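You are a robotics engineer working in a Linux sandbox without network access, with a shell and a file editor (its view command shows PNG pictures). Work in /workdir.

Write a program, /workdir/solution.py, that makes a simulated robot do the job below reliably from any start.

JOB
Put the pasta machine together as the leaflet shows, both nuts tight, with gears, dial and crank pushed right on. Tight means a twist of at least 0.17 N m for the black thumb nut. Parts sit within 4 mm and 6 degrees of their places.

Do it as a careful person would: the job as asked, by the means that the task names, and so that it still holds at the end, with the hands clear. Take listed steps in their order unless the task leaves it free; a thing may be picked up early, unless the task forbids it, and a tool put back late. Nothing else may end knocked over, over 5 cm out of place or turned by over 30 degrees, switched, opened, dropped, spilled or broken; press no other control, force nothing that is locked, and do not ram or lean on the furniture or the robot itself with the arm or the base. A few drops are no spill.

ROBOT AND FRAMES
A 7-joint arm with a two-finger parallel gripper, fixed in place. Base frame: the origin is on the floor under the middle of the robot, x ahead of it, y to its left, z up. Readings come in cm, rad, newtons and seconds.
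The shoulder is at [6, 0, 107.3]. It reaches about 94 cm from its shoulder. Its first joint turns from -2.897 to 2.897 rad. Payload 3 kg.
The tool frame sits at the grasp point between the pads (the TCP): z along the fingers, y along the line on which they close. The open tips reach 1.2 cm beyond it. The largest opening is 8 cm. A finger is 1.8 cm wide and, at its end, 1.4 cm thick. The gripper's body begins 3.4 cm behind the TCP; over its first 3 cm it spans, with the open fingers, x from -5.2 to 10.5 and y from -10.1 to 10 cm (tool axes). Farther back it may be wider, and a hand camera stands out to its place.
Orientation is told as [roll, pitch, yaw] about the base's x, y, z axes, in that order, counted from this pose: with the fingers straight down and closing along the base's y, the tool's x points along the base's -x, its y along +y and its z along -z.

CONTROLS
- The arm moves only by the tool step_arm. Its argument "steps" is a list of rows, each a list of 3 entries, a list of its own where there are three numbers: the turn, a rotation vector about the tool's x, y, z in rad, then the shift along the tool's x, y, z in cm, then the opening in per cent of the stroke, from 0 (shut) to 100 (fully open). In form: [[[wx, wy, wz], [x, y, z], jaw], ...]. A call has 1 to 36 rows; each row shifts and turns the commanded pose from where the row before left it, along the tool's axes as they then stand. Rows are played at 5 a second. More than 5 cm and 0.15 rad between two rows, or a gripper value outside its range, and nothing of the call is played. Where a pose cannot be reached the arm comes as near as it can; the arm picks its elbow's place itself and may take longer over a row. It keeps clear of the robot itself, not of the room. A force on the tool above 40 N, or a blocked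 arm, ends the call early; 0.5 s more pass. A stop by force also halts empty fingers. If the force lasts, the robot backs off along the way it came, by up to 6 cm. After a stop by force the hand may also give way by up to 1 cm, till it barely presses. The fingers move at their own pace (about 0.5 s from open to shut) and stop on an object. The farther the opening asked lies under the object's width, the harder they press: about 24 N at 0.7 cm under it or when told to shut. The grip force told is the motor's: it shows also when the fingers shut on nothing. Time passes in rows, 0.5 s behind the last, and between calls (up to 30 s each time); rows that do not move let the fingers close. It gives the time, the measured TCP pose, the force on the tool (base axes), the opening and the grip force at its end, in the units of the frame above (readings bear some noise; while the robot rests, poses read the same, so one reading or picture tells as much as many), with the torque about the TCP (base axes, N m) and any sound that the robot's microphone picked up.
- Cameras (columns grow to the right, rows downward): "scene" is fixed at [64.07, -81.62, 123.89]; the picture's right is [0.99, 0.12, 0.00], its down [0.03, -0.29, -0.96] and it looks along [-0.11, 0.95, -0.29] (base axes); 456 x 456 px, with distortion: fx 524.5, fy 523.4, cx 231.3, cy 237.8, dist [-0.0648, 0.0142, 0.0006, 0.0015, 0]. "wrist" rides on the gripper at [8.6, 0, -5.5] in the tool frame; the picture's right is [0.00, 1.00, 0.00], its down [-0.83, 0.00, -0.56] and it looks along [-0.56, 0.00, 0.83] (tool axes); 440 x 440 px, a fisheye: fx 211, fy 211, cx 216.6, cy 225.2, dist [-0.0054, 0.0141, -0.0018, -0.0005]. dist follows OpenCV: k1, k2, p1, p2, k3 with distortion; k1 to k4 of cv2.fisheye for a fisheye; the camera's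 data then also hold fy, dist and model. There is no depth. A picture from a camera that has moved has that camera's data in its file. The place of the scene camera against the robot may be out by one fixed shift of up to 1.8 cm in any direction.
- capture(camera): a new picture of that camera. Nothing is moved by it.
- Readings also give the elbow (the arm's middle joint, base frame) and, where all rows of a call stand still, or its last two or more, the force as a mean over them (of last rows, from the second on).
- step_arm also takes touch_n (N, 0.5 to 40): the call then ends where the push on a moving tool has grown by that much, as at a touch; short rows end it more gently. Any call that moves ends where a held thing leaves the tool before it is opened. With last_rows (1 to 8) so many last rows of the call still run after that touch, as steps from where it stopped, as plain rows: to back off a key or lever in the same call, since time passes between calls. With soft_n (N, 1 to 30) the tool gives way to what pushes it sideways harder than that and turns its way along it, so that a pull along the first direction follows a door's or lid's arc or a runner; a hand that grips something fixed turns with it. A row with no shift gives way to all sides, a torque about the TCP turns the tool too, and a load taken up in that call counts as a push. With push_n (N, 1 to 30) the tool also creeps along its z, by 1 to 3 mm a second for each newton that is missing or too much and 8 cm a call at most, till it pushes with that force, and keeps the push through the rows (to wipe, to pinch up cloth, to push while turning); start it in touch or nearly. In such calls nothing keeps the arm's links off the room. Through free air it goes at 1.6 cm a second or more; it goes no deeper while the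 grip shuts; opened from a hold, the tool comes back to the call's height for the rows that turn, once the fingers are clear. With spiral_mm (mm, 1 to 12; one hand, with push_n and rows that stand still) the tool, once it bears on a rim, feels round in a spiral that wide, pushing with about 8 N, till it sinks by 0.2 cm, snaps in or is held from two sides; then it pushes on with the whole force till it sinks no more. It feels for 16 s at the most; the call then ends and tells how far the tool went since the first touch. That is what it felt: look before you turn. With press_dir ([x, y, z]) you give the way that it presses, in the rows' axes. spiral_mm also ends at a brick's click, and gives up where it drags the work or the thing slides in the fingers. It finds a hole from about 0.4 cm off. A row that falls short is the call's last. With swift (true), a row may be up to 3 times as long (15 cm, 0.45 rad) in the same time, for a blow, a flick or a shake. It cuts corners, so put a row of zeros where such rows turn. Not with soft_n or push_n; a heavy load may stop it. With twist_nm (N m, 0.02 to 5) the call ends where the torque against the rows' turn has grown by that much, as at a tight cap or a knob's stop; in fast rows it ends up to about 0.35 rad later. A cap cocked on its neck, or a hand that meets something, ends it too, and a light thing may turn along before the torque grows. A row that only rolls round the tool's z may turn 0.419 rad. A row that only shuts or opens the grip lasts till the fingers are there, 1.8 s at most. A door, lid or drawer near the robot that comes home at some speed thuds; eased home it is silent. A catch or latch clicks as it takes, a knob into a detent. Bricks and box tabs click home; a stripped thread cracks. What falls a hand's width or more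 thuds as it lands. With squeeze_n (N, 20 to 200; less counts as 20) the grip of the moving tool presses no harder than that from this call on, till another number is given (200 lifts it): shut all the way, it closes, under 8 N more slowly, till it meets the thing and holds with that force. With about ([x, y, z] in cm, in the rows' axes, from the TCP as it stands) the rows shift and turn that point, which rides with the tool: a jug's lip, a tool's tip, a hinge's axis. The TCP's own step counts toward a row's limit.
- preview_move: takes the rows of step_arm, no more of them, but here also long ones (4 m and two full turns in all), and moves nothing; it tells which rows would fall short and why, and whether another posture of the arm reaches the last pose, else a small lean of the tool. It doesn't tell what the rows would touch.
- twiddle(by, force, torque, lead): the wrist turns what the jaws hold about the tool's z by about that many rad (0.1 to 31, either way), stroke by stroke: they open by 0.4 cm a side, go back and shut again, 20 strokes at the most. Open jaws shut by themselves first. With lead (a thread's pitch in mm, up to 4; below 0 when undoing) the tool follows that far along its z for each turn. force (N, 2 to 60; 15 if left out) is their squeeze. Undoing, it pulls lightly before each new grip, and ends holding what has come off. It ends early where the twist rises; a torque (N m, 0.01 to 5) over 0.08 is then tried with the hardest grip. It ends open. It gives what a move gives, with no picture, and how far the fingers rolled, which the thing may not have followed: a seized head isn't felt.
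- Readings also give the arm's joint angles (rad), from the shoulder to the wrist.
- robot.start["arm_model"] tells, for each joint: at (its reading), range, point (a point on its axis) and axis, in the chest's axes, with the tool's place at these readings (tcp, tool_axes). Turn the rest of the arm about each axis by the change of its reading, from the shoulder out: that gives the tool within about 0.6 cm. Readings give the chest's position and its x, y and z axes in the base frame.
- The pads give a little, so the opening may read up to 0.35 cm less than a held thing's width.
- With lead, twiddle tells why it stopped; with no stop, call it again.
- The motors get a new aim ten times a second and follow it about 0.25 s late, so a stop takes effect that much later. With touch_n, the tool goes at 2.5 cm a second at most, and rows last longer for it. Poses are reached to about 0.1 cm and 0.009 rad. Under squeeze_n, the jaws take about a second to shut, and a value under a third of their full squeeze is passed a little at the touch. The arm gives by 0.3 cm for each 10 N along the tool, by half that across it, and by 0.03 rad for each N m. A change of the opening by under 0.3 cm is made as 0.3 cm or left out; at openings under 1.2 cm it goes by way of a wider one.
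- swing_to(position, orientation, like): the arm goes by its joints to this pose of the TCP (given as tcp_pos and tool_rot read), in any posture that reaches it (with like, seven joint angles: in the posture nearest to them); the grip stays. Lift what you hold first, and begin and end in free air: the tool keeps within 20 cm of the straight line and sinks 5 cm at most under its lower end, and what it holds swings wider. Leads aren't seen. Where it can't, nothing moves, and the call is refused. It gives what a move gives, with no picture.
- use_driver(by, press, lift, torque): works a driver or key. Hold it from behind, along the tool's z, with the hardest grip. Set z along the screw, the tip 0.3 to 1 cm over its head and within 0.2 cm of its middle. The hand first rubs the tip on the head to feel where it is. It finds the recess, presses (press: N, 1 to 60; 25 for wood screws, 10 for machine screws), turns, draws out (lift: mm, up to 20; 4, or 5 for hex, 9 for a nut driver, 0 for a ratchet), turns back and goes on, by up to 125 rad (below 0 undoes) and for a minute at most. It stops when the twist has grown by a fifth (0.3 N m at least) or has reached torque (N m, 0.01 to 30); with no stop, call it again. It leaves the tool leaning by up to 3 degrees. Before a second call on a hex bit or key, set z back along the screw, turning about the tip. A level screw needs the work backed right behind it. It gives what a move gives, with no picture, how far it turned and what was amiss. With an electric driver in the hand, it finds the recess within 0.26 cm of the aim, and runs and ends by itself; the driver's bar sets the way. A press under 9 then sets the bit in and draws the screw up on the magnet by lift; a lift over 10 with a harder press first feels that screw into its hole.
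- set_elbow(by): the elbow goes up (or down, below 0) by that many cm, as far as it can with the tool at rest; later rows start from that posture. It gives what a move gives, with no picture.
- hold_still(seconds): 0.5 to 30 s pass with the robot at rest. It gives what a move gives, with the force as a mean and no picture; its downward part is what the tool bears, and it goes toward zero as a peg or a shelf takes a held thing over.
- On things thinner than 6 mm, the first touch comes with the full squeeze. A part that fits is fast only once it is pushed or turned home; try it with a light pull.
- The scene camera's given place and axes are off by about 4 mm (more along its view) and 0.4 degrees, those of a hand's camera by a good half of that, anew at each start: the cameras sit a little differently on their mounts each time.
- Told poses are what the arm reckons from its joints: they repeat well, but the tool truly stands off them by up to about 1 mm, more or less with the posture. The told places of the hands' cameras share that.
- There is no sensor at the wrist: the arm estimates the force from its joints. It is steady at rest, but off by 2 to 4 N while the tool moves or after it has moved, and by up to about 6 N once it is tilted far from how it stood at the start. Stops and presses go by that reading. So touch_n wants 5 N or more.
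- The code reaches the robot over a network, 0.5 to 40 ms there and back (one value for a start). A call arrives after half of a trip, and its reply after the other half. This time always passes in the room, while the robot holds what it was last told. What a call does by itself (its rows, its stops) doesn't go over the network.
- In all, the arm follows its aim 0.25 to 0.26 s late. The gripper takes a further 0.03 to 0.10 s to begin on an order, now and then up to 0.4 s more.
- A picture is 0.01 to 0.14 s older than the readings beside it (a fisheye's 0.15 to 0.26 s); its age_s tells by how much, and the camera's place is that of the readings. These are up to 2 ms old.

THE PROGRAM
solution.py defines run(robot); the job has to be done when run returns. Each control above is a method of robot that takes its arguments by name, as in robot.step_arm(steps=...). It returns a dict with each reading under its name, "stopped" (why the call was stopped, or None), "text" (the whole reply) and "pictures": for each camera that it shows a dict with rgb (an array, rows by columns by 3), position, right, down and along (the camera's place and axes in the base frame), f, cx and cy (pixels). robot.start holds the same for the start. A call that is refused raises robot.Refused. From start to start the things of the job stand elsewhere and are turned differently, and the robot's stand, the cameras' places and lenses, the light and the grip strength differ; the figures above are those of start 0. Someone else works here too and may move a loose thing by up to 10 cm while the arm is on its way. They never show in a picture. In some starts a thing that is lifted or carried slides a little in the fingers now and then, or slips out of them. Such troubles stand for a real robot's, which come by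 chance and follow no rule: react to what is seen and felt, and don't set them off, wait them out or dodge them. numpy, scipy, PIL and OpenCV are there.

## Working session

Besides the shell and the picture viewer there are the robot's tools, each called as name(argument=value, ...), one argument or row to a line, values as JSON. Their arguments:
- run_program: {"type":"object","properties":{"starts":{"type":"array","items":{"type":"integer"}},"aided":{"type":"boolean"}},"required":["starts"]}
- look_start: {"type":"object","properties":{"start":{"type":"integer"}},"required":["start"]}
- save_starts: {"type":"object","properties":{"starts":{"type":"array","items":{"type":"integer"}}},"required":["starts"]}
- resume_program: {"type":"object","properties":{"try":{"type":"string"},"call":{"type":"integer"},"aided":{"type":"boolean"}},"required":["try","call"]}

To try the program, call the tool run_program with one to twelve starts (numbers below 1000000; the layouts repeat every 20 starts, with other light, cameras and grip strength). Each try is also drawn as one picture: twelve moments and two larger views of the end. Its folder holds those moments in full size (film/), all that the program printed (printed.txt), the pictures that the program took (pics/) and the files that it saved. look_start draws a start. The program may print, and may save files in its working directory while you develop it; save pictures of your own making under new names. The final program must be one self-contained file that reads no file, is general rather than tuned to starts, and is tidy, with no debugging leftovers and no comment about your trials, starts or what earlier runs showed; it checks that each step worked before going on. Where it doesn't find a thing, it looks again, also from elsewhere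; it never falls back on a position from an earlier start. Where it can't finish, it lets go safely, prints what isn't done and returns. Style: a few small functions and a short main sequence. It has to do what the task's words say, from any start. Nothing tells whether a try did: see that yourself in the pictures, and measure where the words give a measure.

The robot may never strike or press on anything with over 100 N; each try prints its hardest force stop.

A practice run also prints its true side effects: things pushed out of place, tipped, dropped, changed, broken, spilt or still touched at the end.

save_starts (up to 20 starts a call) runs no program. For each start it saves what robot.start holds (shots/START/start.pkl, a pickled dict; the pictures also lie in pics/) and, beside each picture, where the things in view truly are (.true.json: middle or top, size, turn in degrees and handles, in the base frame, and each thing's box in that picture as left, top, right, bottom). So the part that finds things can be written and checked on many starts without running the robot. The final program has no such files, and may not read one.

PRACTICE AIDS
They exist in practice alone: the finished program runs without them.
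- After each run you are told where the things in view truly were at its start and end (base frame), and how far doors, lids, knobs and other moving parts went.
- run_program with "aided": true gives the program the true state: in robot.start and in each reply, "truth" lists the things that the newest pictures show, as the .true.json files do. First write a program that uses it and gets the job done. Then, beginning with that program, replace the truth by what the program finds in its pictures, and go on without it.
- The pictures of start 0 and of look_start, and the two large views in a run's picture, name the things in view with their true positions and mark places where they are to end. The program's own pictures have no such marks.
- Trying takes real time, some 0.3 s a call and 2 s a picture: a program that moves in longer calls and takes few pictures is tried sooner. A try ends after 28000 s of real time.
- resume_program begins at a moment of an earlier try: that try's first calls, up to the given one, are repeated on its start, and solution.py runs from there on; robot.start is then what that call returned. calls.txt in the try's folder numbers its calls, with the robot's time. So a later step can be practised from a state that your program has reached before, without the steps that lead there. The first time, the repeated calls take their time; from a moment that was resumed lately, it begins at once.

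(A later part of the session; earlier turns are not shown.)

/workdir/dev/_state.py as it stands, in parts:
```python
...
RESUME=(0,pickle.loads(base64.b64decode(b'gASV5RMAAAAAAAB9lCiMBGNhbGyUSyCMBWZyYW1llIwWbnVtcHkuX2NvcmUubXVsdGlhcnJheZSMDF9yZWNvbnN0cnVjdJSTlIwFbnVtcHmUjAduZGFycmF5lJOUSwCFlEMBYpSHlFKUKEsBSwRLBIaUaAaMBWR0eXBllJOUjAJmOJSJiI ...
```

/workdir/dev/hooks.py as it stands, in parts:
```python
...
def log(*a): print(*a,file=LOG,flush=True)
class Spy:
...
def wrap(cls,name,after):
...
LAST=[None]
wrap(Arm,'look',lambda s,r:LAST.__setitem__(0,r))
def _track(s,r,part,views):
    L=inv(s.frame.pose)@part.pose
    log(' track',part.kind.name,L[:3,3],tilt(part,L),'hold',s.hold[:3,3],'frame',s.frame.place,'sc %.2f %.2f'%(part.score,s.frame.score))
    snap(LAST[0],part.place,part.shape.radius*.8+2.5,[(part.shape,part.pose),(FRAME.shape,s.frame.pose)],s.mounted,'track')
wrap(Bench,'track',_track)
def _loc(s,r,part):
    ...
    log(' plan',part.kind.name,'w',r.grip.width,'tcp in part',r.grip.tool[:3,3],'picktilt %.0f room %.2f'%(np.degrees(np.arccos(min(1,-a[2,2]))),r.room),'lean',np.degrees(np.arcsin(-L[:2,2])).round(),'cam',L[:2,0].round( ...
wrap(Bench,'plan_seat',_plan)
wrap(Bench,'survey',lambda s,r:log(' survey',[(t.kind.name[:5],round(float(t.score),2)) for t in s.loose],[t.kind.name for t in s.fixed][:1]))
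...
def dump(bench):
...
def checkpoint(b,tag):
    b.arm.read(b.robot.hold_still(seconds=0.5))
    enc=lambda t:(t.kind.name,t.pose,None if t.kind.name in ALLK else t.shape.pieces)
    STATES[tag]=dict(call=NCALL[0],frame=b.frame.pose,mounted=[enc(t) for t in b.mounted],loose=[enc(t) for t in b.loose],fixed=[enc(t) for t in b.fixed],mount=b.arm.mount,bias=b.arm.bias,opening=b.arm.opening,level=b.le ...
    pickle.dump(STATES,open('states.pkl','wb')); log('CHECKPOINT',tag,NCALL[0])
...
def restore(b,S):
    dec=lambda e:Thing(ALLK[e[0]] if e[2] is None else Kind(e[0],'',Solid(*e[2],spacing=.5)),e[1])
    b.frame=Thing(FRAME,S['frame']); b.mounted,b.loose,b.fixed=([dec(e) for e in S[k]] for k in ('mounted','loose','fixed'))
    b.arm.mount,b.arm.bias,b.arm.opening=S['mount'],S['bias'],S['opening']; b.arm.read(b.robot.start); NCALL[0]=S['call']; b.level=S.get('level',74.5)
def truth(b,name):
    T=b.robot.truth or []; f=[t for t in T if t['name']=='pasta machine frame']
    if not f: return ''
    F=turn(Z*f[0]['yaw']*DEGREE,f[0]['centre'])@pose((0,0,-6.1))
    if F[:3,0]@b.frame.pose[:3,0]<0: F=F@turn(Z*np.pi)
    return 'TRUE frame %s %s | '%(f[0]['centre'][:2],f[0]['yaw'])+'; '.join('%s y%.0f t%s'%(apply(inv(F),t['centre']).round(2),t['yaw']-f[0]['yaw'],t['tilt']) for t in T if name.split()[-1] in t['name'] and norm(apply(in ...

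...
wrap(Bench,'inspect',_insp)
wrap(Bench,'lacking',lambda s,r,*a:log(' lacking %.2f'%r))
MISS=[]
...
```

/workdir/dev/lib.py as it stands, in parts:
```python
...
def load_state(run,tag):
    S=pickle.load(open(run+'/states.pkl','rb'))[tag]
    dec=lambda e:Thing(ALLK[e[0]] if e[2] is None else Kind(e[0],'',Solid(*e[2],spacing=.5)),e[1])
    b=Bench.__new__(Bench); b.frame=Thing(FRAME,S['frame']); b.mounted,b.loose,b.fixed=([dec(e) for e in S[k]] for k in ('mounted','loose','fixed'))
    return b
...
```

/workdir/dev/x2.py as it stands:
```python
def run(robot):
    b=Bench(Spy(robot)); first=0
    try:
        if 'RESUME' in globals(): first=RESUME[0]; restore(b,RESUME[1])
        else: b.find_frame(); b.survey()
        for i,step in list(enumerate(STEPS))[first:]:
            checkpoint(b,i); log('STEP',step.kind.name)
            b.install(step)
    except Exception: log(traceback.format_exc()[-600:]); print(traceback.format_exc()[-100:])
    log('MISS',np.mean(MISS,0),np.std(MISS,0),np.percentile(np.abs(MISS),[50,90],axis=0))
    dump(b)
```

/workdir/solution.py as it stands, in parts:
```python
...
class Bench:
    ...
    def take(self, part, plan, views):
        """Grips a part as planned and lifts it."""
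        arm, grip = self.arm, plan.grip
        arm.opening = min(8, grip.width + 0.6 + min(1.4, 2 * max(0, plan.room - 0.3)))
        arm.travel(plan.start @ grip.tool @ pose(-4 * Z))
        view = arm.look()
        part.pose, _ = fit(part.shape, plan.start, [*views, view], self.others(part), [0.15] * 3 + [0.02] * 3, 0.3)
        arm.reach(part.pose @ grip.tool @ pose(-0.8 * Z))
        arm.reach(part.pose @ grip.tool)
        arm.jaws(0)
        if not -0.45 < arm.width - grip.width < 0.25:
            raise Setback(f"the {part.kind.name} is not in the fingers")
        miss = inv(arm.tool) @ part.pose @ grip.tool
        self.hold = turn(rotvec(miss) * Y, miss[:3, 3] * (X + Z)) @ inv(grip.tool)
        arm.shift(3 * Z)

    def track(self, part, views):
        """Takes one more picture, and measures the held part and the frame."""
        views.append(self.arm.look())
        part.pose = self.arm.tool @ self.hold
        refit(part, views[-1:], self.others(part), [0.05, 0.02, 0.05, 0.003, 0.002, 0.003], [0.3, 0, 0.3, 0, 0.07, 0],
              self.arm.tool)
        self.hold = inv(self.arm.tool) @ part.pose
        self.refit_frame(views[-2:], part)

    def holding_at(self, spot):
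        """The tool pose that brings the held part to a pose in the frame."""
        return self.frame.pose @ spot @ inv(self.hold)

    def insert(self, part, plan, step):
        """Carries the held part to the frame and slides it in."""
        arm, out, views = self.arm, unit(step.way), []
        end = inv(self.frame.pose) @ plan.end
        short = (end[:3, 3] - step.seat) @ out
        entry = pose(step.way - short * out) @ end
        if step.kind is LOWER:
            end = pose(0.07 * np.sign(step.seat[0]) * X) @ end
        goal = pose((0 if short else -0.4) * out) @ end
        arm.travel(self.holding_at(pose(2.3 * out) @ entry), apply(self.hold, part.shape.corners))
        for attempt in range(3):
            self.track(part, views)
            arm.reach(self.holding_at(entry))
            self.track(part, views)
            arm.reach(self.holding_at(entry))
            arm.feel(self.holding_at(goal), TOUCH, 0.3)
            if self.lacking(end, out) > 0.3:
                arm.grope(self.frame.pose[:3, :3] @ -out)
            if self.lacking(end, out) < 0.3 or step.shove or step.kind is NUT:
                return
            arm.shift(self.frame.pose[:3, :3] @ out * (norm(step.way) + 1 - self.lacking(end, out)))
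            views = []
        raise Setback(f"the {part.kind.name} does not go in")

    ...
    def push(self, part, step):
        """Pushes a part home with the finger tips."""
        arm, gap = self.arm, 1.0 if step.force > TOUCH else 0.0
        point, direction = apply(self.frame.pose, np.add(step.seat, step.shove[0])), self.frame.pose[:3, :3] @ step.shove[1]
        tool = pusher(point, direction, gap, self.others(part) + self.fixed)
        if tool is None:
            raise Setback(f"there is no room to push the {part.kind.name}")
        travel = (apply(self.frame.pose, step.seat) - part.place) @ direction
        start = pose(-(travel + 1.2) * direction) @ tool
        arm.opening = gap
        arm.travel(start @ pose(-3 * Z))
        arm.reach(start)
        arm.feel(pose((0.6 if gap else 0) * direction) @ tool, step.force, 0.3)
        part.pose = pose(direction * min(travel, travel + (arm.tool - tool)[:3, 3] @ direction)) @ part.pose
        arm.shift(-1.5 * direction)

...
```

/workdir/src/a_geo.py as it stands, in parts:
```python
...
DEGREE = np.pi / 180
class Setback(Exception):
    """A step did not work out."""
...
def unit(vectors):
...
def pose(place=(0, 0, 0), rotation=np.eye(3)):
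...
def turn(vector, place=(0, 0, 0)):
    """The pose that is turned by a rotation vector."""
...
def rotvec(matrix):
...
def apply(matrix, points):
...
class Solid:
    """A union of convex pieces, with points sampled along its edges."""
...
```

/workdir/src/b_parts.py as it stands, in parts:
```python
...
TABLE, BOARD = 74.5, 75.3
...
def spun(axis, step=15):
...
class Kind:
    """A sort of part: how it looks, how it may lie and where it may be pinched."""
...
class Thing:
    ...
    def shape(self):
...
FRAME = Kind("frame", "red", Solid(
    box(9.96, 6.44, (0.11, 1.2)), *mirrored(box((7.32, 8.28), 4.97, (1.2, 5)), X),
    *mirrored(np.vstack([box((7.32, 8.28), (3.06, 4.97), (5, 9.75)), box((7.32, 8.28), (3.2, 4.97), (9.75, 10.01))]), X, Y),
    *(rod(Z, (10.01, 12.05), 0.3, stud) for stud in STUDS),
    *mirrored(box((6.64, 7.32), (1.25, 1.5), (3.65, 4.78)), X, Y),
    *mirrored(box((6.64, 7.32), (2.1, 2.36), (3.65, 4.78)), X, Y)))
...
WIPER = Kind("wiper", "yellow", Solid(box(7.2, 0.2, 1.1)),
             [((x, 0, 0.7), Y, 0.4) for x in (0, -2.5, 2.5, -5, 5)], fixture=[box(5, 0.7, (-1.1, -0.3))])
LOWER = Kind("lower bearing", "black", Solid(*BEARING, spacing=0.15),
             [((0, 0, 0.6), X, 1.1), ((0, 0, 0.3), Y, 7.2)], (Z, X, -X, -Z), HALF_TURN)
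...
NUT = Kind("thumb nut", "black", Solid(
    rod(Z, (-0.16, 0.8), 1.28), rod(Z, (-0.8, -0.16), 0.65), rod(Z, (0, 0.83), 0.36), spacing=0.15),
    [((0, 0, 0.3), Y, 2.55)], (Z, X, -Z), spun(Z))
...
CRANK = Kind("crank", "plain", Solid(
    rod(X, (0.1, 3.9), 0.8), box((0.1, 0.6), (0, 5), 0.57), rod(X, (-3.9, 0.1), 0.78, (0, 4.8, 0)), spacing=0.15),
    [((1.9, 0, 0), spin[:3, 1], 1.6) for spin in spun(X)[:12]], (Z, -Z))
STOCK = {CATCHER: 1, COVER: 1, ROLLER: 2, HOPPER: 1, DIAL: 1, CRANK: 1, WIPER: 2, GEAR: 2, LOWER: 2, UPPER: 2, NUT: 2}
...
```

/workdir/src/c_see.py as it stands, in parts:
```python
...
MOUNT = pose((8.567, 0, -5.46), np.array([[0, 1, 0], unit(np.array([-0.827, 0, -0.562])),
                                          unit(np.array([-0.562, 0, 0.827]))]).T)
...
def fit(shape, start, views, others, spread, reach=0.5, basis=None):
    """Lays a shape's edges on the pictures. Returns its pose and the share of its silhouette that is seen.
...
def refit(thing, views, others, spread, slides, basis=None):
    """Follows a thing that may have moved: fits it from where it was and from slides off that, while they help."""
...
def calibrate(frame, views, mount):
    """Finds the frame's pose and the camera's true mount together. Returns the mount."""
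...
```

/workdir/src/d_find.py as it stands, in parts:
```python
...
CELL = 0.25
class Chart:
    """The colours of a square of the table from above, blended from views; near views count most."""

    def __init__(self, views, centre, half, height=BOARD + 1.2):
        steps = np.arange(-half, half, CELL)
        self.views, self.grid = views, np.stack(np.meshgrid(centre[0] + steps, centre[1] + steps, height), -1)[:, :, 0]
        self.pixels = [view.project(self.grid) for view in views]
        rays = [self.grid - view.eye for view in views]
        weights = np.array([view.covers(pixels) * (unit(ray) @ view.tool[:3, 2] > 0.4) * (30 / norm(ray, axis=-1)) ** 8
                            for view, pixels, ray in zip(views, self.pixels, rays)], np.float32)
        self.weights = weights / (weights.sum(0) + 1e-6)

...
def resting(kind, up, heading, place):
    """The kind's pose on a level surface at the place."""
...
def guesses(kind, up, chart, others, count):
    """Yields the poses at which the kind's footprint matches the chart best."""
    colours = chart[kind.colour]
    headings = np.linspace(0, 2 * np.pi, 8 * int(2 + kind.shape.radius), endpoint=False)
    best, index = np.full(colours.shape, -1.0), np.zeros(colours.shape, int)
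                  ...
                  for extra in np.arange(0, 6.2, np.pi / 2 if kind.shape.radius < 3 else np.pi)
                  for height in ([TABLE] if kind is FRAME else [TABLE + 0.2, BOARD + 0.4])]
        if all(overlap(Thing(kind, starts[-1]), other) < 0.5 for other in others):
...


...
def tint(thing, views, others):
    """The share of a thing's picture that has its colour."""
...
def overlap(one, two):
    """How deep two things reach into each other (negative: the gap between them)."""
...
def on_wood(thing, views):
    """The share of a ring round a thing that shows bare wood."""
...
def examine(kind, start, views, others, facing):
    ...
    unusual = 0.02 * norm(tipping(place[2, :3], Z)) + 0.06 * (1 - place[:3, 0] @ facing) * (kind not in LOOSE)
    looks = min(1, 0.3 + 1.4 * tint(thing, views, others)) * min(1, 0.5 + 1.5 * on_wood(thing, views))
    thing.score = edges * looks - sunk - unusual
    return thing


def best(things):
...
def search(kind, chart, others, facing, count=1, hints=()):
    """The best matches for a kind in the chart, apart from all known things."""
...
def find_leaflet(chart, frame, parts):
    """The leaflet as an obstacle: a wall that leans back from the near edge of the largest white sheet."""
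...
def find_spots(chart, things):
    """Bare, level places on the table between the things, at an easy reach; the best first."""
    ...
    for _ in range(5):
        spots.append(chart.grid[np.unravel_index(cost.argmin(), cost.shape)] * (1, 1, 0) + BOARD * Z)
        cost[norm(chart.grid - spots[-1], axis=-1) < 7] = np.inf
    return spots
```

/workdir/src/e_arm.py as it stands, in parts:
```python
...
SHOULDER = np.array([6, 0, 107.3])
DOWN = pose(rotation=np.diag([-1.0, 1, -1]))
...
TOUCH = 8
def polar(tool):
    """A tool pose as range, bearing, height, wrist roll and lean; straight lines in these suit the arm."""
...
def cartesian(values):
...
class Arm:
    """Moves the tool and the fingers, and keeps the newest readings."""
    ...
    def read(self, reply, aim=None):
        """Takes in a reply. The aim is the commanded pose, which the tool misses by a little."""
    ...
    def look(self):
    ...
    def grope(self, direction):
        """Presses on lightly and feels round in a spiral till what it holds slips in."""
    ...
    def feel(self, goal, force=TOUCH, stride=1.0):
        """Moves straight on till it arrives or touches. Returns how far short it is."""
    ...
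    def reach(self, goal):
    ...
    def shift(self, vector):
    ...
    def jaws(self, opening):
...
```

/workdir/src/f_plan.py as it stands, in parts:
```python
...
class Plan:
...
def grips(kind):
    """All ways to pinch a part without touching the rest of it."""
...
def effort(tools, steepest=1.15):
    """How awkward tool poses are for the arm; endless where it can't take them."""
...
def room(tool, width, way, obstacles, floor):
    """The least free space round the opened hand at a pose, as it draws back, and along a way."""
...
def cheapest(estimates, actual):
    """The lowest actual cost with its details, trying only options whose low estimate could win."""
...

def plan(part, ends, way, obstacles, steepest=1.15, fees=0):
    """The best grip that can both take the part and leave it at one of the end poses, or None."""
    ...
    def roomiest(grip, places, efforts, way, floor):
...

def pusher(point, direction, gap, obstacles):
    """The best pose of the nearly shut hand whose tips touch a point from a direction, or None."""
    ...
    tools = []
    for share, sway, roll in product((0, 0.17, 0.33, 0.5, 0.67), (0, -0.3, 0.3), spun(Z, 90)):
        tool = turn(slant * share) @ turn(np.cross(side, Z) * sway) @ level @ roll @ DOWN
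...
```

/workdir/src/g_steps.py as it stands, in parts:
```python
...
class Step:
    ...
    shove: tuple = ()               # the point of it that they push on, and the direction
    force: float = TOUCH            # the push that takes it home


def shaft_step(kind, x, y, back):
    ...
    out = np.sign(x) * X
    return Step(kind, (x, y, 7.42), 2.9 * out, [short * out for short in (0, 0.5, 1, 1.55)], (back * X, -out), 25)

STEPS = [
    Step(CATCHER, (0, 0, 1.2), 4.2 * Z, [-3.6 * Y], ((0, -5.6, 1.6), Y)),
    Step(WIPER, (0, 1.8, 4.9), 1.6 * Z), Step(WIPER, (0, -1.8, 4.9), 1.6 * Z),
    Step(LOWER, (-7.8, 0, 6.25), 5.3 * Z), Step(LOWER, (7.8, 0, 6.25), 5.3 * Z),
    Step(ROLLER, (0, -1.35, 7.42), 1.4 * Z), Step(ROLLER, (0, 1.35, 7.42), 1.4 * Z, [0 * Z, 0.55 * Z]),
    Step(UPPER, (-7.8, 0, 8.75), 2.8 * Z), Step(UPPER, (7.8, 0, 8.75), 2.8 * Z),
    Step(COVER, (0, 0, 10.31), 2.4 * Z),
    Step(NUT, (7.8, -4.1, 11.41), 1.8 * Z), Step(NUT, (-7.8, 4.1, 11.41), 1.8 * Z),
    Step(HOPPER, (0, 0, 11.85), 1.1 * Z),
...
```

```bash
cd /workdir; python3 - <<'P'
import re
def sub(f,a,b,n=1):
    s=open(f).read(); assert a in s,(f,a); open(f,'w').write(s.replace(a,b,n))
# charts on any floor
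sub('src/d_find.py','''    def __init__(self, views, centre, half, height=BOARD + 1.2):
        steps = np.arange(-half, half, CELL)
        self.views, self.grid = views, np.stack(np.meshgrid(centre[0] + steps, centre[1] + steps, height), -1)[:, :, 0]
''','''    def __init__(self, views, centre, half, floor=TABLE):
        steps = np.arange(-half, half, CELL)
        self.views, self.floor = views, floor
        self.grid = np.stack(np.meshgrid(centre[0] + steps, centre[1] + steps, floor + 2), -1)[:, :, 0]
''')
sub('src/d_find.py','''for height in ([TABLE] if kind is FRAME else [TABLE + 0.2, BOARD + 0.4])]''','''for height in ([TABLE] if kind is FRAME else [chart.floor + 0.2, chart.floor + 1.2])]''')
sub('src/d_find.py','''    looks = min(1, 0.3 + 1.4 * tint(thing, views, others)) * min(1, 0.5 + 1.5 * on_wood(thing, views))
''','''    on_frame = any(other.kind is FRAME and norm((other.place - thing.place)[:2]) < 11 for other in others)
    looks = min(1, 0.3 + 1.4 * tint(thing, views, others)) * min(1, 0.5 + 0.3 * on_frame + 1.5 * on_wood(thing, views))
''')
sub('src/d_find.py','* (1, 1, 0) + BOARD * Z)\n        cost','* (1, 1, 0) + TABLE * Z)\n        cost')
s=open('src/f_plan.py').read()
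a=s.index('def plan(part'); b=s.index('def pusher')
s=s[:a]+'''def roomiest(grip, places, efforts, way, obstacles, floor):
    """Of the part's poses the one that is best to reach with a grip, with its cost and free space."""
    def actual(number):
        free = room(places[number] @ grip.tool, grip.width, way, obstacles, floor)
        return efforts[number] + (0.05 / free - 0.05 if free > 0.07 else np.inf), places[number], free
    return cheapest(efforts, actual)


def plan(part, ends, fees, way, obstacles, steepest=1.15):
    """The best grip that can both take the part and leave it at one of the end poses, or None."""
    options = grips(part.kind)
    held = np.array([grip.tool for grip in options])[:, None]
    starts = part.pose @ np.array(part.kind.twins)
    floor = min(BOARD, apply(part.pose, part.shape.corners)[:, 2].min())
    taking, leaving = effort(starts @ held), effort(np.array(ends) @ held, steepest) + fees

    def actual(number):
        grip = options[number]
        take = roomiest(grip, starts, taking[number], 3 * Z, obstacles, floor)
        leave = roomiest(grip, ends, leaving[number], way, obstacles, TABLE) if take[0] < np.inf else take
        return (grip.cost + take[0] + leave[0], Plan(grip, take[1], leave[1], take[2])) if leave[0] < np.inf else leave

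    choice = cheapest(taking.min(1) + leaving.min(1) + [grip.cost for grip in options], actual)
    return choice[1] if choice[0] < np.inf else None


'''+s[b:]
s=s.replace('product((0, 0.17, 0.33, 0.5, 0.67)','product((0.17, 0.33, 0.5, 0.67)')
open('src/f_plan.py','w').write(s)
P
cat > src/h_job.py <<'E'
# ---------------------------------------------------------------- looking round

def viewpoint(eye, heading, pitch=0):
    """The tool pose that puts the camera at the eye, as nearly as the arm's reach allows."""
    attitude = turn(Z * heading) @ turn(Y * pitch) @ DOWN
    values = polar(pose(eye - apply(attitude, MOUNT[:3, 3])) @ attitude)
    values[0], values[3] = np.clip(values[0], 32, 74), np.clip(values[3], -1.8, 3.4)
    return cartesian(values)


def bearing(place):
    return np.arctan2(*(place - SHOULDER)[1::-1])


class Bench:
    """What is known of the things on the table."""

    def __init__(self, robot):
        self.arm = Arm(robot)
        self.frame, self.level, self.surveys = None, TABLE, 0
        self.mounted, self.loose, self.fixed = [], [], []
        self.homes, self.spots = [], []     # the parts as they stood on their stands; bare places on the table

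    def others(self, *parts):
        return [thing for thing in [self.frame, *self.mounted, *self.loose] if thing not in parts]

    def glance(self, eye, heading, pitch=0):
        self.arm.opening = 8
        self.arm.travel(viewpoint(eye, heading, pitch))
        return self.arm.look()

    def frame_glance(self, eye, heading, pitch=0):
        return self.glance(apply(self.frame.pose, eye), rotvec(self.frame.pose)[2] + heading * DEGREE, pitch)

    def frame_views(self, x):
        return [self.frame_glance((x - 6, -11, 22.5), 90), self.frame_glance((x + 6, -1, 22.5), 90)]

    def sight_frame(self):
        """Looks round till it sees the frame. Returns its rough place."""
        views = [self.arm.look()]
        for heading in (0, 0.9, -0.9, 0.45, -0.45, None):
            for frame in search(FRAME, Chart(views, SHOULDER + 30 * X, 65), [], 0 * X):
                return frame.place
            if heading is not None:
                views.append(self.glance(apply(turn(Z * heading, SHOULDER), (32, 0, 5)), heading))
        raise Setback("the frame is not in sight")

    def seek_frame(self, place):
        """Finds the frame near a place, its front toward the robot. Returns its pose and the views."""
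        outward = unit((place - SHOULDER) * (1, 1, 0))
        views = [self.glance(place + 32 * Z - back * outward, bearing(place)) for back in (16, 4)]
        for frame in search(FRAME, Chart(views, place, 24), [], 0 * X):
            heading = rotvec(frame.pose)[2] + np.pi * (frame.pose[:3, 1] @ outward < 0)
            return turn(Z * heading, np.r_[frame.place[:2], self.level]), views
        raise Setback("the frame is not in sight")

    def find_frame(self):
        """Finds the frame, and on it the camera's true mount."""
        place, views = self.seek_frame(self.sight_frame())
        frame = self.frame = Thing(FRAME, place)
        views += [self.frame_glance((-3, -1, 25), 20, 0.35), self.frame_glance((0, -16, 21), 90, -0.45),
                  self.frame_glance((3, 0, 25), 180, 0.35)]
        mount = calibrate(frame, views, self.arm.mount)
        if min(fit(frame.shape, frame.pose, [view], [], [1e-3] * 6, 0.1)[1] for view in views) < 0.4:
            raise Setback("the frame has moved")
        self.arm.mount, self.level = mount, frame.place[2]

    def shift_frame(self, place):
        for thing in [*self.mounted, self.frame]:
            thing.pose = place @ inv(self.frame.pose) @ thing.pose

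    def refit_frame(self, views, *hiding):
        frame = Thing(FRAME, turn(Z * rotvec(self.frame.pose)[2], np.r_[self.frame.place[:2], self.level]))
        refit(frame, views, self.mounted + list(hiding), [0.1, 0.1, 0.01, 1e-4, 1e-4, 0.01], [0.4, 0.4, 0, 0, 0, 0.04])
        self.frame.score = frame.score
        if frame.score < 0.45:
            raise Setback("the frame is not where it was")
        self.shift_frame(frame.pose)

    def check_frame(self):
        """Makes sure of the frame's place, and follows it if it has been moved."""
        try:
            self.refit_frame(self.frame_views(0))
        except Setback:
            self.shift_frame(self.seek_frame(self.frame.place)[0])
            self.refit_frame(self.frame_views(0))

    def survey(self):
        """Looks the table over, each time from other places, and finds the parts that are not yet mounted."""
        places = [(x, -20) for x in (0, -21, -42)] + [(x, 3) for x in (-42, -21, 0, 21, 42)] + [(42, -20), (21, -20)]
        aside, ahead = [(0, 0), (10, -9), (-10, 6), (5, -4)][self.surveys % 4]
        views = [self.frame_glance((x + aside, y + ahead, 28 - 4 * bool(self.surveys)), 90) for x, y in places]
        chart, self.loose = Chart(views, self.frame.place, 60), []
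        for kind, count in STOCK.items():
            wanted = count - sum(part.kind is kind for part in self.mounted)
            self.loose += search(kind, chart, self.others(), self.frame.pose[:3, 0], wanted)
        if not self.surveys:
            self.homes = [Thing(part.kind, part.pose) for part in self.loose if part.kind.fixture]
            self.fixed = [Thing(Kind("stand", "", Solid(*home.kind.fixture)), home.pose) for home in self.homes]
            self.fixed += find_leaflet(chart, self.frame, self.loose)
            self.spots = find_spots(Chart(views, self.frame.place, 60, TABLE - 1.6), self.others())
        self.surveys += 1

    def locate(self, part):
        """Looks closely for a part round where it was last seen. Returns the views."""
        heading = bearing(part.place)
        views = [self.glance(apply(turn(Z * heading, part.place * (1, 1, 0)), (back, side, TABLE + 22.5)), heading)
                 for back, side in ((-13, -7), (-3, 7))]
        by_frame = norm((part.place - self.frame.place)[:2]) < 16
        found = [thing for floor in TABLE + np.array([0, 4.5, 7.5, 10][:1 + 3 * by_frame])
                 for thing in search(part.kind, Chart(views, part.place, 13 + part.shape.radius, floor),
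                                     self.others(part), self.frame.pose[:3, 0], hints=[part.pose])]
        if not found:
            self.loose.remove(part)
            raise Setback(f"the {part.kind.name} is not where it was")
        part.pose = best(found).pose
        return views

    def inspect(self, part, step):
        """Looks at a part on the frame. Returns how far it is from its seat, in the frame's axes."""
        views, local = self.frame_views(step.seat[0]), inv(self.frame.pose) @ part.pose
        self.refit_frame(views, part)
        part.pose = self.frame.pose @ local
        refit(part, views, self.others(part), [0.1] * 3 + [0.01] * 3, [0.4] * 3 + [0.5 / part.shape.radius] * 3,
              pose(part.place, self.frame.pose[:3, :3]))
        if part.score < 0.3:
            raise Setback(f"the {part.kind.name} is not on the frame")
        return apply(inv(self.frame.pose), part.place) - step.seat


E
cat > src/i_work.py <<'E'
# ---------------------------------------------------------------- the work

class Fitter(Bench):
    """Takes the parts and mounts them."""

    held = None     # the part in the fingers
    grip = None
    hold = None     # its pose in the tool frame

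    def plan_seat(self, part, step):
        spins = spun(X) if part.kind is CRANK else part.kind.twins
        ends = [self.frame.pose @ pose(step.seat + drop) @ spin for drop in step.drops for spin in spins]
        fees = np.repeat(norm(step.drops, axis=1), len(spins)) * 0.5
        steepest = 0.01 if part.kind is NUT else 1.0
        return plan(part, ends, fees, self.frame.pose[:3, :3] @ step.way, self.others(part) + self.fixed, steepest)

    def berths(self, part):
        """Free poses in which a part may be put down, and a fee for each: the more upright, the less."""
        ends = [home.pose @ twin for home in self.homes if home.kind is part.kind for twin in part.kind.twins]
        fees = [0] * len(ends)
        for spot, up, heading in product(self.spots * (part.kind is not WIPER), part.kind.ups, np.arange(8) * np.pi / 4):
            ends.append(resting(part.kind, up, heading, spot))
            fees.append(0.5 + 2 * np.arccos(up @ Z))
        others = self.others(part)
        blocked = [max(overlap(Thing(part.kind, end), other) for other in others) > -0.3 for end in ends]
        return ends, np.where(blocked, np.inf, fees)

    def take(self, part, plan, views):
        """Grips a part as planned and lifts it."""
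        arm, grip = self.arm, plan.grip
        arm.opening = min(8, grip.width + 0.6 + min(1.4, 2 * max(0, plan.room - 0.3)))
        arm.travel(plan.start @ grip.tool @ pose(-4 * Z))
        view = arm.look()
        part.pose, _ = fit(part.shape, plan.start, [*views, view], self.others(part), [0.15] * 3 + [0.02] * 3, 0.3)
        if tint(part, [view], self.others(part)) < 0.5 * tint(part, views, self.others(part)):
            raise Setback(f"the {part.kind.name} has moved")
        self.grip = grip
        arm.reach(part.pose @ grip.tool @ pose(-0.8 * Z))
        arm.reach(part.pose @ grip.tool)
        arm.jaws(0)
        if not -0.45 < arm.width - grip.width < 0.25:
            raise Setback(f"the {part.kind.name} is not in the fingers")
        miss = inv(arm.tool) @ part.pose @ grip.tool
        self.held, self.hold = part, turn(rotvec(miss) * Y, miss[:3, 3] * (X + Z)) @ inv(grip.tool)
        arm.shift(3 * Z)

    def carry(self, place):
        self.arm.travel(place @ inv(self.hold), apply(self.hold, self.held.shape.corners))

    def measure_hold(self):
        """Measures how the part sits in the fingers. Returns the view."""
        part, view = self.held, self.arm.look()
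        part.pose = self.arm.tool @ self.hold
        refit(part, [view], self.others(part), [0.05, 0.02, 0.05, 0.003, 0.002, 0.003], [0.3, 0, 0.3, 0, 0.07, 0],
              self.arm.tool)
        self.hold = inv(self.arm.tool) @ part.pose
        return view

    def track(self, views):
        """Takes one more picture, and measures the held part and the frame."""
        views.append(self.measure_hold())
        self.refit_frame(views[-2:], self.held)

    def holding_at(self, spot):
        """The tool pose that brings the held part to a pose in the frame."""
        return self.frame.pose @ spot @ inv(self.hold)

    def lacking(self, end, out):
        return ((inv(self.frame.pose) @ self.arm.tool @ self.hold)[:3, 3] - end[:3, 3]) @ out

    def insert(self, end, step):
        """Carries the held part to the frame and slides it in."""
        arm, out, end = self.arm, unit(step.way), inv(self.frame.pose) @ end
        short = (end[:3, 3] - step.seat) @ out
        entry = pose(step.way - short * out) @ end
        if step.kind is LOWER:
            end = pose(0.07 * np.sign(step.seat[0]) * X) @ end
        goal = pose((0 if short > 0.3 else -0.4) * out) @ end
        self.carry(self.frame.pose @ pose(2.3 * out) @ entry)
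        for _ in range(3):
            views = []
            for _ in range(2):
                self.track(views)
                arm.reach(self.holding_at(entry))
            arm.feel(self.holding_at(goal), TOUCH, 0.3)
            if self.lacking(end, out) > step.slack:
                arm.grope(self.frame.pose[:3, :3] @ -out)
            if self.lacking(end, out) < step.slack:
                return
            arm.shift(self.frame.pose[:3, :3] @ out * (norm(step.way) + 1 - short - self.lacking(end, out)))
        raise Setback(f"the {step.kind.name} does not go in")

    def let_go(self):
        self.held.pose, self.held = self.arm.tool @ self.hold, None
        self.arm.jaws(min(8, self.grip.width + 0.7))
        self.arm.feel(self.arm.aim @ pose(-4 * Z))

    def put_down(self, end):
        self.carry(pose(3 * Z) @ end)
        self.measure_hold()
        self.arm.reach(pose(1.5 * Z) @ end @ inv(self.hold))
        self.arm.feel(pose(-0.4 * Z) @ end @ inv(self.hold), TOUCH, 0.3)
        self.let_go()

    def push(self, part, step):
        """Pushes a part home with the finger tips."""
        arm, gap = self.arm, 1.0 if step.force > TOUCH else 0.0
        point, direction = apply(self.frame.pose, np.add(step.seat, step.shove[0])), self.frame.pose[:3, :3] @ step.shove[1]
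        tool = pusher(point, direction, gap, self.others(part) + self.fixed)
        if tool is None:
            raise Setback(f"there is no room to push the {part.kind.name}")
        travel = (apply(self.frame.pose, step.seat) - part.place) @ direction
        start = pose(-(travel + 1.2) * direction) @ tool
        arm.opening = gap
        arm.travel(start @ pose(-3 * Z))
        arm.reach(start)
        arm.feel(pose((0.6 if gap else 0.05) * direction) @ tool, step.force, 0.3)
        part.pose = pose(direction * min(travel, travel + (arm.tool - tool)[:3, 3] @ direction)) @ part.pose
        arm.shift(-1.5 * direction)

    def tighten(self, step):
        for _ in range(6):
            reply = self.arm.robot.twiddle(by=31, torque=0.3, lead=1.0)
            self.arm.read(reply)
            if reply["stopped"]:
                break
        self.hold = inv(self.arm.tool) @ self.frame.pose @ pose(step.seat)

    def settle(self, part, step):
        """Checks that a part is seated, and pushes it on where that is the way."""
        for _ in range(4):
            off = self.inspect(part, step)
            if norm(off) < 0.3:
                return
            if not step.shove or norm(np.cross(off, step.shove[1])) > 0.7:
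                break
            self.push(part, step)
        raise Setback(f"the {part.kind.name} is not seated")

    def choose(self, step):
        """The loose part for a step: the one that is at its seat already, or else the nearest that can be taken."""
        if not any(part.kind is step.kind for part in self.loose):
            self.survey()
        seat = apply(self.frame.pose, step.seat)
        parts = sorted((part for part in self.loose if part.kind is step.kind), key=lambda part: norm(part.place - seat))
        if not parts:
            raise Setback(f"the {step.kind.name} is not in sight")
        return next((part for part in parts if norm(part.place - seat) < 8 or self.plan_seat(part, step)), parts[0])

    def fetch(self, step):
        """Takes up the part for a step, first setting it down elsewhere as often as needed. Returns the plan."""
        part = self.choose(step)
        for _ in range(4):
            views = self.locate(part)
            if direct := self.plan_seat(part, step):
                self.take(part, direct, views)
                return direct
            detour = plan(part, *self.berths(part), 3 * Z, self.others(part) + self.fixed)
            if not detour:
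                break
            self.take(part, detour, views)
            self.put_down(detour.end)
        raise Setback(f"the {part.kind.name} can't be gripped as it lies")

    def install(self, step):
        end = self.fetch(step).end
        part = self.held
        self.insert(end, step)
        if step.kind is NUT:
            self.tighten(step)
        self.let_go()
        self.settle(part, step)
        self.loose.remove(part)
        self.mounted.append(part)

    def free_hand(self):
        """Puts down what is in the fingers, or notes where it was lost, and draws back."""
        arm, part = self.arm, self.held
        if part and arm.width < max(0.03, self.grip.width - 0.6):
            part.pose, self.held = arm.tool @ self.hold, None
        elif part:
            ends, fees = self.berths(part)
            place = roomiest(self.grip, ends, effort(np.array(ends) @ self.grip.tool) + fees, 3 * Z,
                             self.others(part) + self.fixed, TABLE)
            self.put_down(place[1] if place[0] < np.inf else pose(self.spots[0] - part.place * (1, 1, 1) + Z) @ part.pose)
        arm.jaws(min(8, arm.width + 0.7))
        arm.feel(arm.aim @ pose(-4 * Z))

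    def attempt(self, action, *arguments):
        """Tries an action till it works, clearing up after each setback."""
        for number in range(8):
            try:
                if number:
                    self.free_hand()
                if number and self.surveys:
                    self.check_frame()
                return action(*arguments)
            except Setback as setback:
                print(f"Setback: {setback}")
                last = setback
                if self.grip:
                    self.grip.cost += 0.1
        raise last


E
python3 - <<'P'
def sub(f,a,b,n=1):
    s=open(f).read(); assert a in s,(f,a); open(f,'w').write(s.replace(a,b,n))
f='/workdir/src/g_steps.py'
sub(f,'''    force: float = TOUCH            # the push that takes it home
''','''    force: float = TOUCH            # the push that takes it home
    slack: float = 0.3              # how far short of there a light push may leave it
''')
sub(f,'(back * X, -out), 25)','(back * X, -out), 25, 1.7)')
sub(f,'((0, -5.6, 1.6), Y))','((0, -5.6, 1.6), Y), slack=0.6)')
sub(f,'11.41), 1.8 * Z), Step(NUT, (-7.8, 4.1, 11.41), 1.8 * Z)','11.41), 1.8 * Z, slack=1.7), Step(NUT, (-7.8, 4.1, 11.41), 1.8 * Z, slack=1.7)')
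f='/workdir/dev/hooks.py'
s=open(f).read()
s=s.replace("def _track(s,r,part,views):\n","def _track(s,r,views):\n    part=s.held\n").replace("wrap(Bench,'track'","wrap(Fitter,'track'").replace("wrap(Bench,'plan_seat'","wrap(Fitter,'plan_seat'").replace("wrap(Bench,'lacking'","wrap(Fitter,'lacking'")
s=s.replace("b.robot.hold_still","b.arm.robot.hold_still").replace("b.robot.start","b.arm.robot.start").replace("b.robot.truth","b.arm.robot.truth")
s=s.replace("level=b.level)","level=b.level,homes=[enc(t) for t in b.homes],spots=b.spots,surveys=b.surveys)")
s=s.replace("b.level=S.get('level',74.5)","b.level=S.get('level',74.5); b.homes=[dec(e) for e in S.get('homes',[])]; b.spots=S.get('spots',[]); b.surveys=S.get('surveys',1)")
s+='''
_init=Setback.__init__
def _sb(self,*a):
    _init(self,*a); log(' SETBACK',*a)
    if LAST[0] is not None: PICS.append(cv2.putText(cv2.resize(LAST[0].rgb.astype(np.uint8),(320,320)),'%d SETBACK'%NCALL[0],(4,15),0,.5,(255,255,0),1))
Setback.__init__=_sb
wrap(Fitter,'put_down',lambda s,r,end:log(' put_down',end[:3,3],'up',end[2,:3]))
'''
open(f,'w').write(s)
open('/workdir/dev/x2.py','w').write('''def run(robot):
    b=Fitter(Spy(robot)); first=0
    try:
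        if 'RESUME' in globals(): first=RESUME[0]; restore(b,RESUME[1])
        else: b.attempt(b.find_frame); b.attempt(b.survey)
        for i,step in list(enumerate(STEPS))[first:]:
            checkpoint(b,i); log('STEP',i,step.kind.name)
            b.attempt(b.install,step)
        checkpoint(b,len(STEPS))
    except Exception: log(traceback.format_exc()[-600:]); print(traceback.format_exc()[-100:])
    log('CPU',time.process_time())
    dump(b)
''')
P
sed -i 's/b=Bench.__new__(Bench);/b=Fitter.__new__(Fitter); b.homes=[dec(e) for e in S.get("homes",[])]; b.spots=S.get("spots",[]); b.level=S.get("level"); b.surveys=1;/' dev/lib.py
dev/build.sh dev/draw.py dev/hooks.py dev/x2.py; python3 -c "import solution"
```

```text
(no output)
```

run_program(
  starts=[22,25],
  aided=true,
)

```text
start 22: the program ran to its end; ended at 1929 s after 575 calls; force stops 0; side effects: none; picture: runs/020_start22/film.png
truly, at the start (base frame, cm): pasta machine frame middle [37.0, 32.5, 80.6], turned -21.0 degrees; lower bearing middle [18.3, 54.2, 76.5], turned -176.0 degrees; upper bearing middle [13.1, 71.2, 76.5], turned 134.0 degrees; roller wiper middle [22.6, 61.5, 76.4], turned -45.0 degrees; pasta roller middle [69.7, 13.5, 76.9], turned -146.0 degrees; brass gear middle [51.0, 10.5, 76.9], turned 119.0 degrees; lower bearing middle [10.5, 44.5, 76.5], turned -96.0 degrees; upper bearing middle [22.3, 50.6, 76.5], turned -45.0 degrees; roller wiper middle [26.2, 65.1, 76.4], turned -45.0 degrees; pasta roller middle [74.8, 16.6, 76.9], turned -146.0 degrees; brass gear middle [54.1, 5.4, 76.9], turned 119.0 degrees; thickness dial middle [5.4, 51.9, 77.2], turned 133.0 degrees; pasta crank middle [10.6, 60.0, 76.9], turned -135.0 degrees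; roller cover middle [61.4, 10.7, 76.4], turned -58.0 degrees; feed hopper middle [56.2, 40.7, 77.2], turned -45.0 degrees; flour catcher middle [44.5, 52.3, 76.6], turned -45.0 degrees
truly, at the end (base frame, cm): pasta machine frame middle [36.3, 32.9, 80.6], turned -19.0 degrees; lower bearing middle [43.6, 30.4, 80.7], turned 161.0 degrees; upper bearing middle [43.6, 30.4, 83.2], turned 161.0 degrees; roller wiper middle [36.8, 34.7, 79.4], turned -19.0 degrees; pasta roller middle [35.9, 31.6, 81.9], turned 71.0 degrees; lower bearing middle [28.8, 35.5, 80.7], turned 161.0 degrees; upper bearing middle [28.8, 35.4, 83.2], turned -19.0 degrees; pasta roller middle [36.5, 34.2, 81.9], turned 71.0 degrees; brass gear middle [62.6, 31.9, 75.7], turned 21.0 degrees; thickness dial middle [5.4, 51.9, 77.2], turned -140.0 degrees; pasta crank middle [10.6, 60.0, 76.9], turned -135.0 degrees; roller cover middle [36.2, 33.0, 84.8], turned -19.0 degrees; feed hopper middle [36.3, 32.9, 86.2], turned -19.0 degrees; flour catcher middle [36.2, 32.6, 77.0], turned -19.0 degrees; black thumb nut middle [30.2, 39.3, 85.8], turned 100.0 degrees; third pasta machine board middle [49.9, 47.0, 74.9], turned -45.0 degrees
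Setback: stopped in row 9: the held thing left the tool; the commanded pose is now the measured one
Setback: there is no room to push the gear
Setback: the gear is not where it was
Setback: something is in the way
Setback: the gear can't be gripped as it lies
Setback: the gear is not on the frame
Setback: something is in the way
Setback: something is in the way
Setback: something is in the way
, in reach
    raise Setback("something is in the way")
<run_path>.Setback: something is in the way

start 25: the program ran to its end; ended at 238 s after 103 calls; force stops 0; side effects: none; picture: runs/020_start25/film.png
truly, at the start (base frame, cm): pasta machine frame middle [48.5, 34.2, 80.6], turned -63.0 degrees; lower bearing middle [13.7, 55.1, 76.5], turned -108.0 degrees; upper bearing middle [22.6, 66.7, 76.5], turned -117.0 degrees; roller wiper middle [34.4, 61.4, 76.4], turned -40.0 degrees; pasta roller middle [78.8, 17.3, 76.9], turned -133.0 degrees; brass gear middle [61.2, 10.2, 76.9], turned 132.0 degrees; lower bearing middle [27.6, 40.7, 76.5], turned 173.0 degrees; upper bearing middle [32.0, 59.4, 76.5], turned -116.0 degrees; roller wiper middle [37.6, 65.2, 76.4], turned -40.0 degrees; pasta roller middle [83.1, 21.6, 76.9], turned -133.0 degrees; brass gear middle [65.5, 5.9, 76.9], turned 132.0 degrees; thickness dial middle [18.2, 50.1, 77.2], turned 138.0 degrees; pasta crank middle [22.6, 58.7, 76.9], turned -130.0 degrees; roller cover middle [71.4, 12.7, 76.4], turned -45.0 degrees; feed hopper middle [75.4, 39.4, 77.2], turned 137.0 degrees; flour catcher middle [58.7, 52.3, 76.6], turned -45.0 degrees
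truly, at the end (base frame, cm): pasta machine frame middle [48.5, 34.2, 80.6], turned -63.0 degrees; lower bearing middle [13.7, 55.1, 76.5], turned -108.0 degrees; upper bearing middle [22.6, 66.7, 76.5], turned -117.0 degrees; roller wiper middle [34.4, 61.4, 76.4], turned -40.0 degrees; pasta roller middle [78.8, 17.3, 76.9], turned -133.0 degrees; brass gear middle [61.2, 10.2, 76.9], turned 132.0 degrees; lower bearing middle [27.6, 40.7, 76.5], turned 173.0 degrees; upper bearing middle [32.0, 59.4, 76.5], turned -116.0 degrees; roller wiper middle [37.6, 65.2, 76.4], turned -40.0 degrees; pasta roller middle [83.1, 21.6, 76.9], turned -133.0 degrees; brass gear middle [65.5, 5.9, 76.9], turned 132.0 degrees; thickness dial middle [18.2, 50.1, 77.2], turned 138.0 degrees; pasta crank middle [22.6, 58.7, 76.9], turned -130.0 degrees; roller cover middle [71.4, 12.7, 76.4], turned -45.0 degrees; feed hopper middle [75.4, 39.4, 77.2], turned 137.0 degrees; flour catcher middle [58.7, 52.3, 76.6], turned -45.0 degrees
Setback: the frame has moved
Setback: the frame has moved
Setback: the frame has moved
Setback: the frame has moved
Setback: the frame has moved
Setback: the frame has moved
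Setback: the frame has moved
Setback: the frame has moved
874, in find_frame
    raise Setback("the frame has moved")
<run_path>.Setback: the frame has moved
```

```bash
cd /workdir; ls runs/020_start22; sed -n '/STEP 8/,$p' runs/020_start22/log.txt | grep -E "STEP|INSPECT|SETB|Error|NONE|plan|spiral|twiddle|heard|lacking|put_down|locate|CPU" | cut -c1-210 | head -70
```

```text
calls.txt
film
film.png
log.txt
pics
printed.txt
sheet0.jpg
sheet1.jpg
sheet2.jpg
sheet3.jpg
solution.py
states.pkl
views.pkl
STEP 8 upper bearing
 plan upper bearing w 1.1 tcp in part [-0.    0.    1.45] picktilt 1 room 1.00 lean [ 0. -0.] cam [ 0. -1.] end [7.8  0.   8.75]
 locate upper bearing [13.11 71.12 76.58] tilt 1.0
 plan upper bearing w 1.1 tcp in part [-0.    0.    1.45] picktilt 1 room 1.00 lean [ 0. -0.] cam [ 0. -1.] end [7.8  0.   8.75]
 lacking 0.01
 lacking 0.01
 INSPECT upper bearing off [0.02 0.02 0.02] [ 0.2 -0.2  0.1] sc 0.87 0.91 [36.97 32.37 74.52] TRUE frame [37.0, 32.5] -21.0 | [7.82 0.   6.2 ] y180 t0; [7.82 0.   8.7 ] y180 t0; [-7.78 -0.1   6.2 ] y180 t0; [-7
STEP 9 cover
 plan cover w 5.2 tcp in part [-0.   0.   0.6] picktilt 1 room 0.56 lean [-0. -0.] cam [1. 0.] end [-0.    0.   10.31]
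 locate cover [61.48 10.57 76.41] tilt 0.0
 plan cover w 5.2 tcp in part [-0.   0.   0.3] picktilt 0 room 0.29 lean [-0. -0.] cam [1. 0.] end [-0.    0.   10.31]
 lacking 0.01
 lacking 0.01
 INSPECT cover off [-0.04  0.05  0.03] [-0.1  0.2  0.1] sc 0.88 0.88 [36.98 32.44 74.52] TRUE frame [37.0, 32.5] -21.0 | [-0.09 -0.04 10.3 ] y0 t0
STEP 10 thumb nut
 plan thumb nut w 2.55 tcp in part [-0.   0.   0.9] picktilt 14 room 0.48 lean [-0.  0.] cam [-0. -1.] end [ 7.8  -4.1  11.41]
 locate thumb nut [53.49 -1.82 75.32] tilt 13.0
 plan thumb nut w 2.55 tcp in part [-0.   0.   0.9] picktilt 13 room 0.50 lean [-0.  0.] cam [-0. -1.] end [ 7.8  -4.1  11.41]
 lacking 0.58
 lacking 0.58
   310 twiddle {'by': 31, 'torque': 0.3, 'lead': 1.0} ['clock: 738.4', 'tcp_pos: [42.75, 25.93, 87.42]', 'tool_rot: [0.0, 0.007, -1.946]', 'contact_force: [-0.1, -0.2, 0.5]', 'mean force: [-0.17, -0.24, 0.43]',
   311 twiddle {'by': 31, 'torque': 0.3, 'lead': 1.0} ['clock: 807.0', 'tcp_pos: [42.76, 25.9, 87.22]', 'tool_rot: [0.0, 0.004, -1.95]', 'contact_force: [-0.6, -1.3, 0.7]', 'mean force: [-0.54, -1.24, 0.69]', '
   312 twiddle {'by': 31, 'torque': 0.3, 'lead': 1.0} ['clock: 873.4', 'tcp_pos: [42.64, 25.89, 87.37]', 'tool_rot: [0.0, -0.009, -1.953]', 'contact_force: [-0.3, -0.7, 0.6]', 'mean force: [-0.23, -0.88, 0.52]'
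   313 twiddle {'by': 31, 'torque': 0.3, 'lead': 1.0} ['clock: 897.7', 'tcp_pos: [42.7, 25.86, 87.5]', 'tool_rot: [0.0, -0.014, -1.265]', 'contact_force: [0.4, -0.5, 1.3]', 'mean force: [0.25, -0.47, 1.36]', 'w
 INSPECT thumb nut off [-0.   -0.02 -0.11] [-0.   0.1 -0. ] sc 0.81 0.89 [36.93 32.35 74.52] TRUE frame [36.9, 32.4] -21.0 | 
STEP 11 thumb nut
 plan thumb nut w 2.55 tcp in part [-0.   0.   0.6] picktilt 2 room 0.29 lean [-0. -0.] cam [-0. -1.] end [-7.8   4.1  11.41]
 locate thumb nut [57.72 -5.32 76.05] tilt 3.0
 plan thumb nut w 2.55 tcp in part [-0.   0.   0.6] picktilt 3 room 0.27 lean [-0. -0.] cam [-0. -1.] end [-7.8   4.1  11.41]
   332 t946 33  [56.78  5.1  91.1 ] F [ 0.1 -0.9  1.8] w 0.0 21.9 stopped in row 9: the held thing left the tool; the commanded pose is  heard: thud
 SETBACK stopped in row 9: the held thing left the tool; the commanded pose is now the measured one
 plan thumb nut w 2.55 tcp in part [-0.   0.   0.6] picktilt 2 room 1.00 lean [-0.  0.] cam [-0. -1.] end [-7.8   4.1  11.41]
 locate thumb nut [57.37  1.94 75.99] tilt 2.0
 plan thumb nut w 2.55 tcp in part [-0.   0.   0.6] picktilt 2 room 0.29 lean [-0.  0.] cam [-0. -1.] end [-7.8   4.1  11.41]
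 lacking 0.51
 lacking 0.51
   356 twiddle {'by': 31, 'torque': 0.3, 'lead': 1.0} ['clock: 1062.9', 'tcp_pos: [31.18, 39.15, 86.78]', 'tool_rot: [0.004, 0.007, 0.658]', 'contact_force: [0.3, -0.6, 0.6]', 'mean force: [0.07, -0.7, 0.73]', 
   357 twiddle {'by': 31, 'torque': 0.3, 'lead': 1.0} ['clock: 1130.3', 'tcp_pos: [31.09, 39.1, 86.53]', 'tool_rot: [0.005, 0.011, 0.3]', 'contact_force: [0.0, -0.5, 1.5]', 'mean force: [-0.16, -0.65, 1.48]', '
   358 twiddle {'by': 31, 'torque': 0.3, 'lead': 1.0} ['clock: 1194.9', 'tcp_pos: [31.15, 39.06, 86.63]', 'tool_rot: [-0.003, 0.002, -2.635]', 'contact_force: [-0.1, -0.3, 0.8]', 'mean force: [-0.14, -0.39, 0.7
   359 twiddle {'by': 31, 'torque': 0.3, 'lead': 1.0} ['clock: 1255.9', 'tcp_pos: [31.04, 39.04, 86.78]', 'tool_rot: [-0.012, -0.006, 3.096]', 'contact_force: [-1.5, -0.6, 0.5]', 'mean force: [-1.56, -0.56, 0.5
   360 twiddle {'by': 31, 'torque': 0.3, 'lead': 1.0} ['clock: 1324.9', 'tcp_pos: [30.97, 39.07, 86.91]', 'tool_rot: [-0.017, -0.024, 2.508]', 'contact_force: [-0.3, 0.6, 1.2]', 'mean force: [-0.24, 0.62, 1.21]
   361 twiddle {'by': 31, 'torque': 0.3, 'lead': 1.0} ['clock: 1397.3', 'tcp_pos: [31.07, 39.01, 86.97]', 'tool_rot: [-0.019, -0.035, 2.446]', 'contact_force: [-0.3, -0.7, 1.4]', 'mean force: [-0.26, -0.68, 1.3
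 INSPECT thumb nut off [ 0.01 -0.06 -0.07] [ 0.  0. -0.] sc 0.85 0.94 [36.89 32.37 74.52] TRUE frame [36.9, 32.4] -21.0 | 
STEP 12 hopper
 plan hopper w 4.8 tcp in part [-0.   0.   1.6] picktilt 1 room 0.66 lean [-0. -0.] cam [1. 0.] end [-0.    0.   11.85]
 locate hopper [56.31 40.67 77.33] tilt 3.0
 plan hopper w 4.8 tcp in part [-0.   0.   1.6] picktilt 3 room 0.75 lean [-0. -0.] cam [1. 0.] end [-0.    0.   11.85]
 lacking 0.62
   387 t1448 3 spiral [36.87 32.54 87.83] F [ 2.  -1.2  1.4] w 4.78 27.3 stopped in row 3: it sank and bears again, or is held from two sides; 
 lacking -0.22
 INSPECT hopper off [-0.11  0.14 -0.2 ] [2.2 0.1 0. ] sc 0.75 0.91 [36.89 32.36 74.52] TRUE frame [36.9, 32.4] -21.0 | [-0.13  0.06 11.7 ] y0 t0
STEP 13 gear
 plan gear w 1.5 tcp in part [ 1.25  0.   -0.6 ] picktilt 2 room 0.25 lean [-0. 30.] cam [ 1. -0.] end [9.7  1.35 7.42]
 locate gear [50.98 10.36 77.  ] tilt 0.0
 plan gear w 1.5 tcp in part [ 1.25  0.   -0.6 ] picktilt 0 room 0.27 lean [-0. 30.] cam [ 1. -0.] end [9.7  1.35 7.42]
 lacking 0.09
 lacking 0.09
 INSPECT gear off [-0.3  -0.05  0.17] [ 0.1 -0.1 -0. ] sc 0.66 0.87 [36.86 32.32 74.52] TRUE frame [36.9, 32.4] -21.0 | [9.34 1.34 7.4 ] y-90 t90
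 SETBACK there is no room to push the gear
 SETBACK the gear is not where it was
 plan gear w 1.5 tcp in part [1.25 0.   0.6 ] picktilt 1 room 0.25 lean [-0. 30.] cam [1. 0.] end [9.7  1.35 7.42]
 locate gear [54.07  5.27 77.02] tilt 1.0
 plan gear w 1.5 tcp in part [ 1.41  0.   -0.58] picktilt 15 room 0.43 lean [15. 29.] cam [ 1. -0.] end [9.7  1.35 7.42]
 lacking 2.09
   454 t1615 3 spiral [49.22 29.51 82.43] F [10.8 -1.1 -4.4] w 1.48 28.0 
 lacking 1.64
 SETBACK something is in the way
 locate gear [48.53 27.12 75.86] tilt 4.0
 plan NONE gear
 SETBACK the gear can't be gripped as it lies
```

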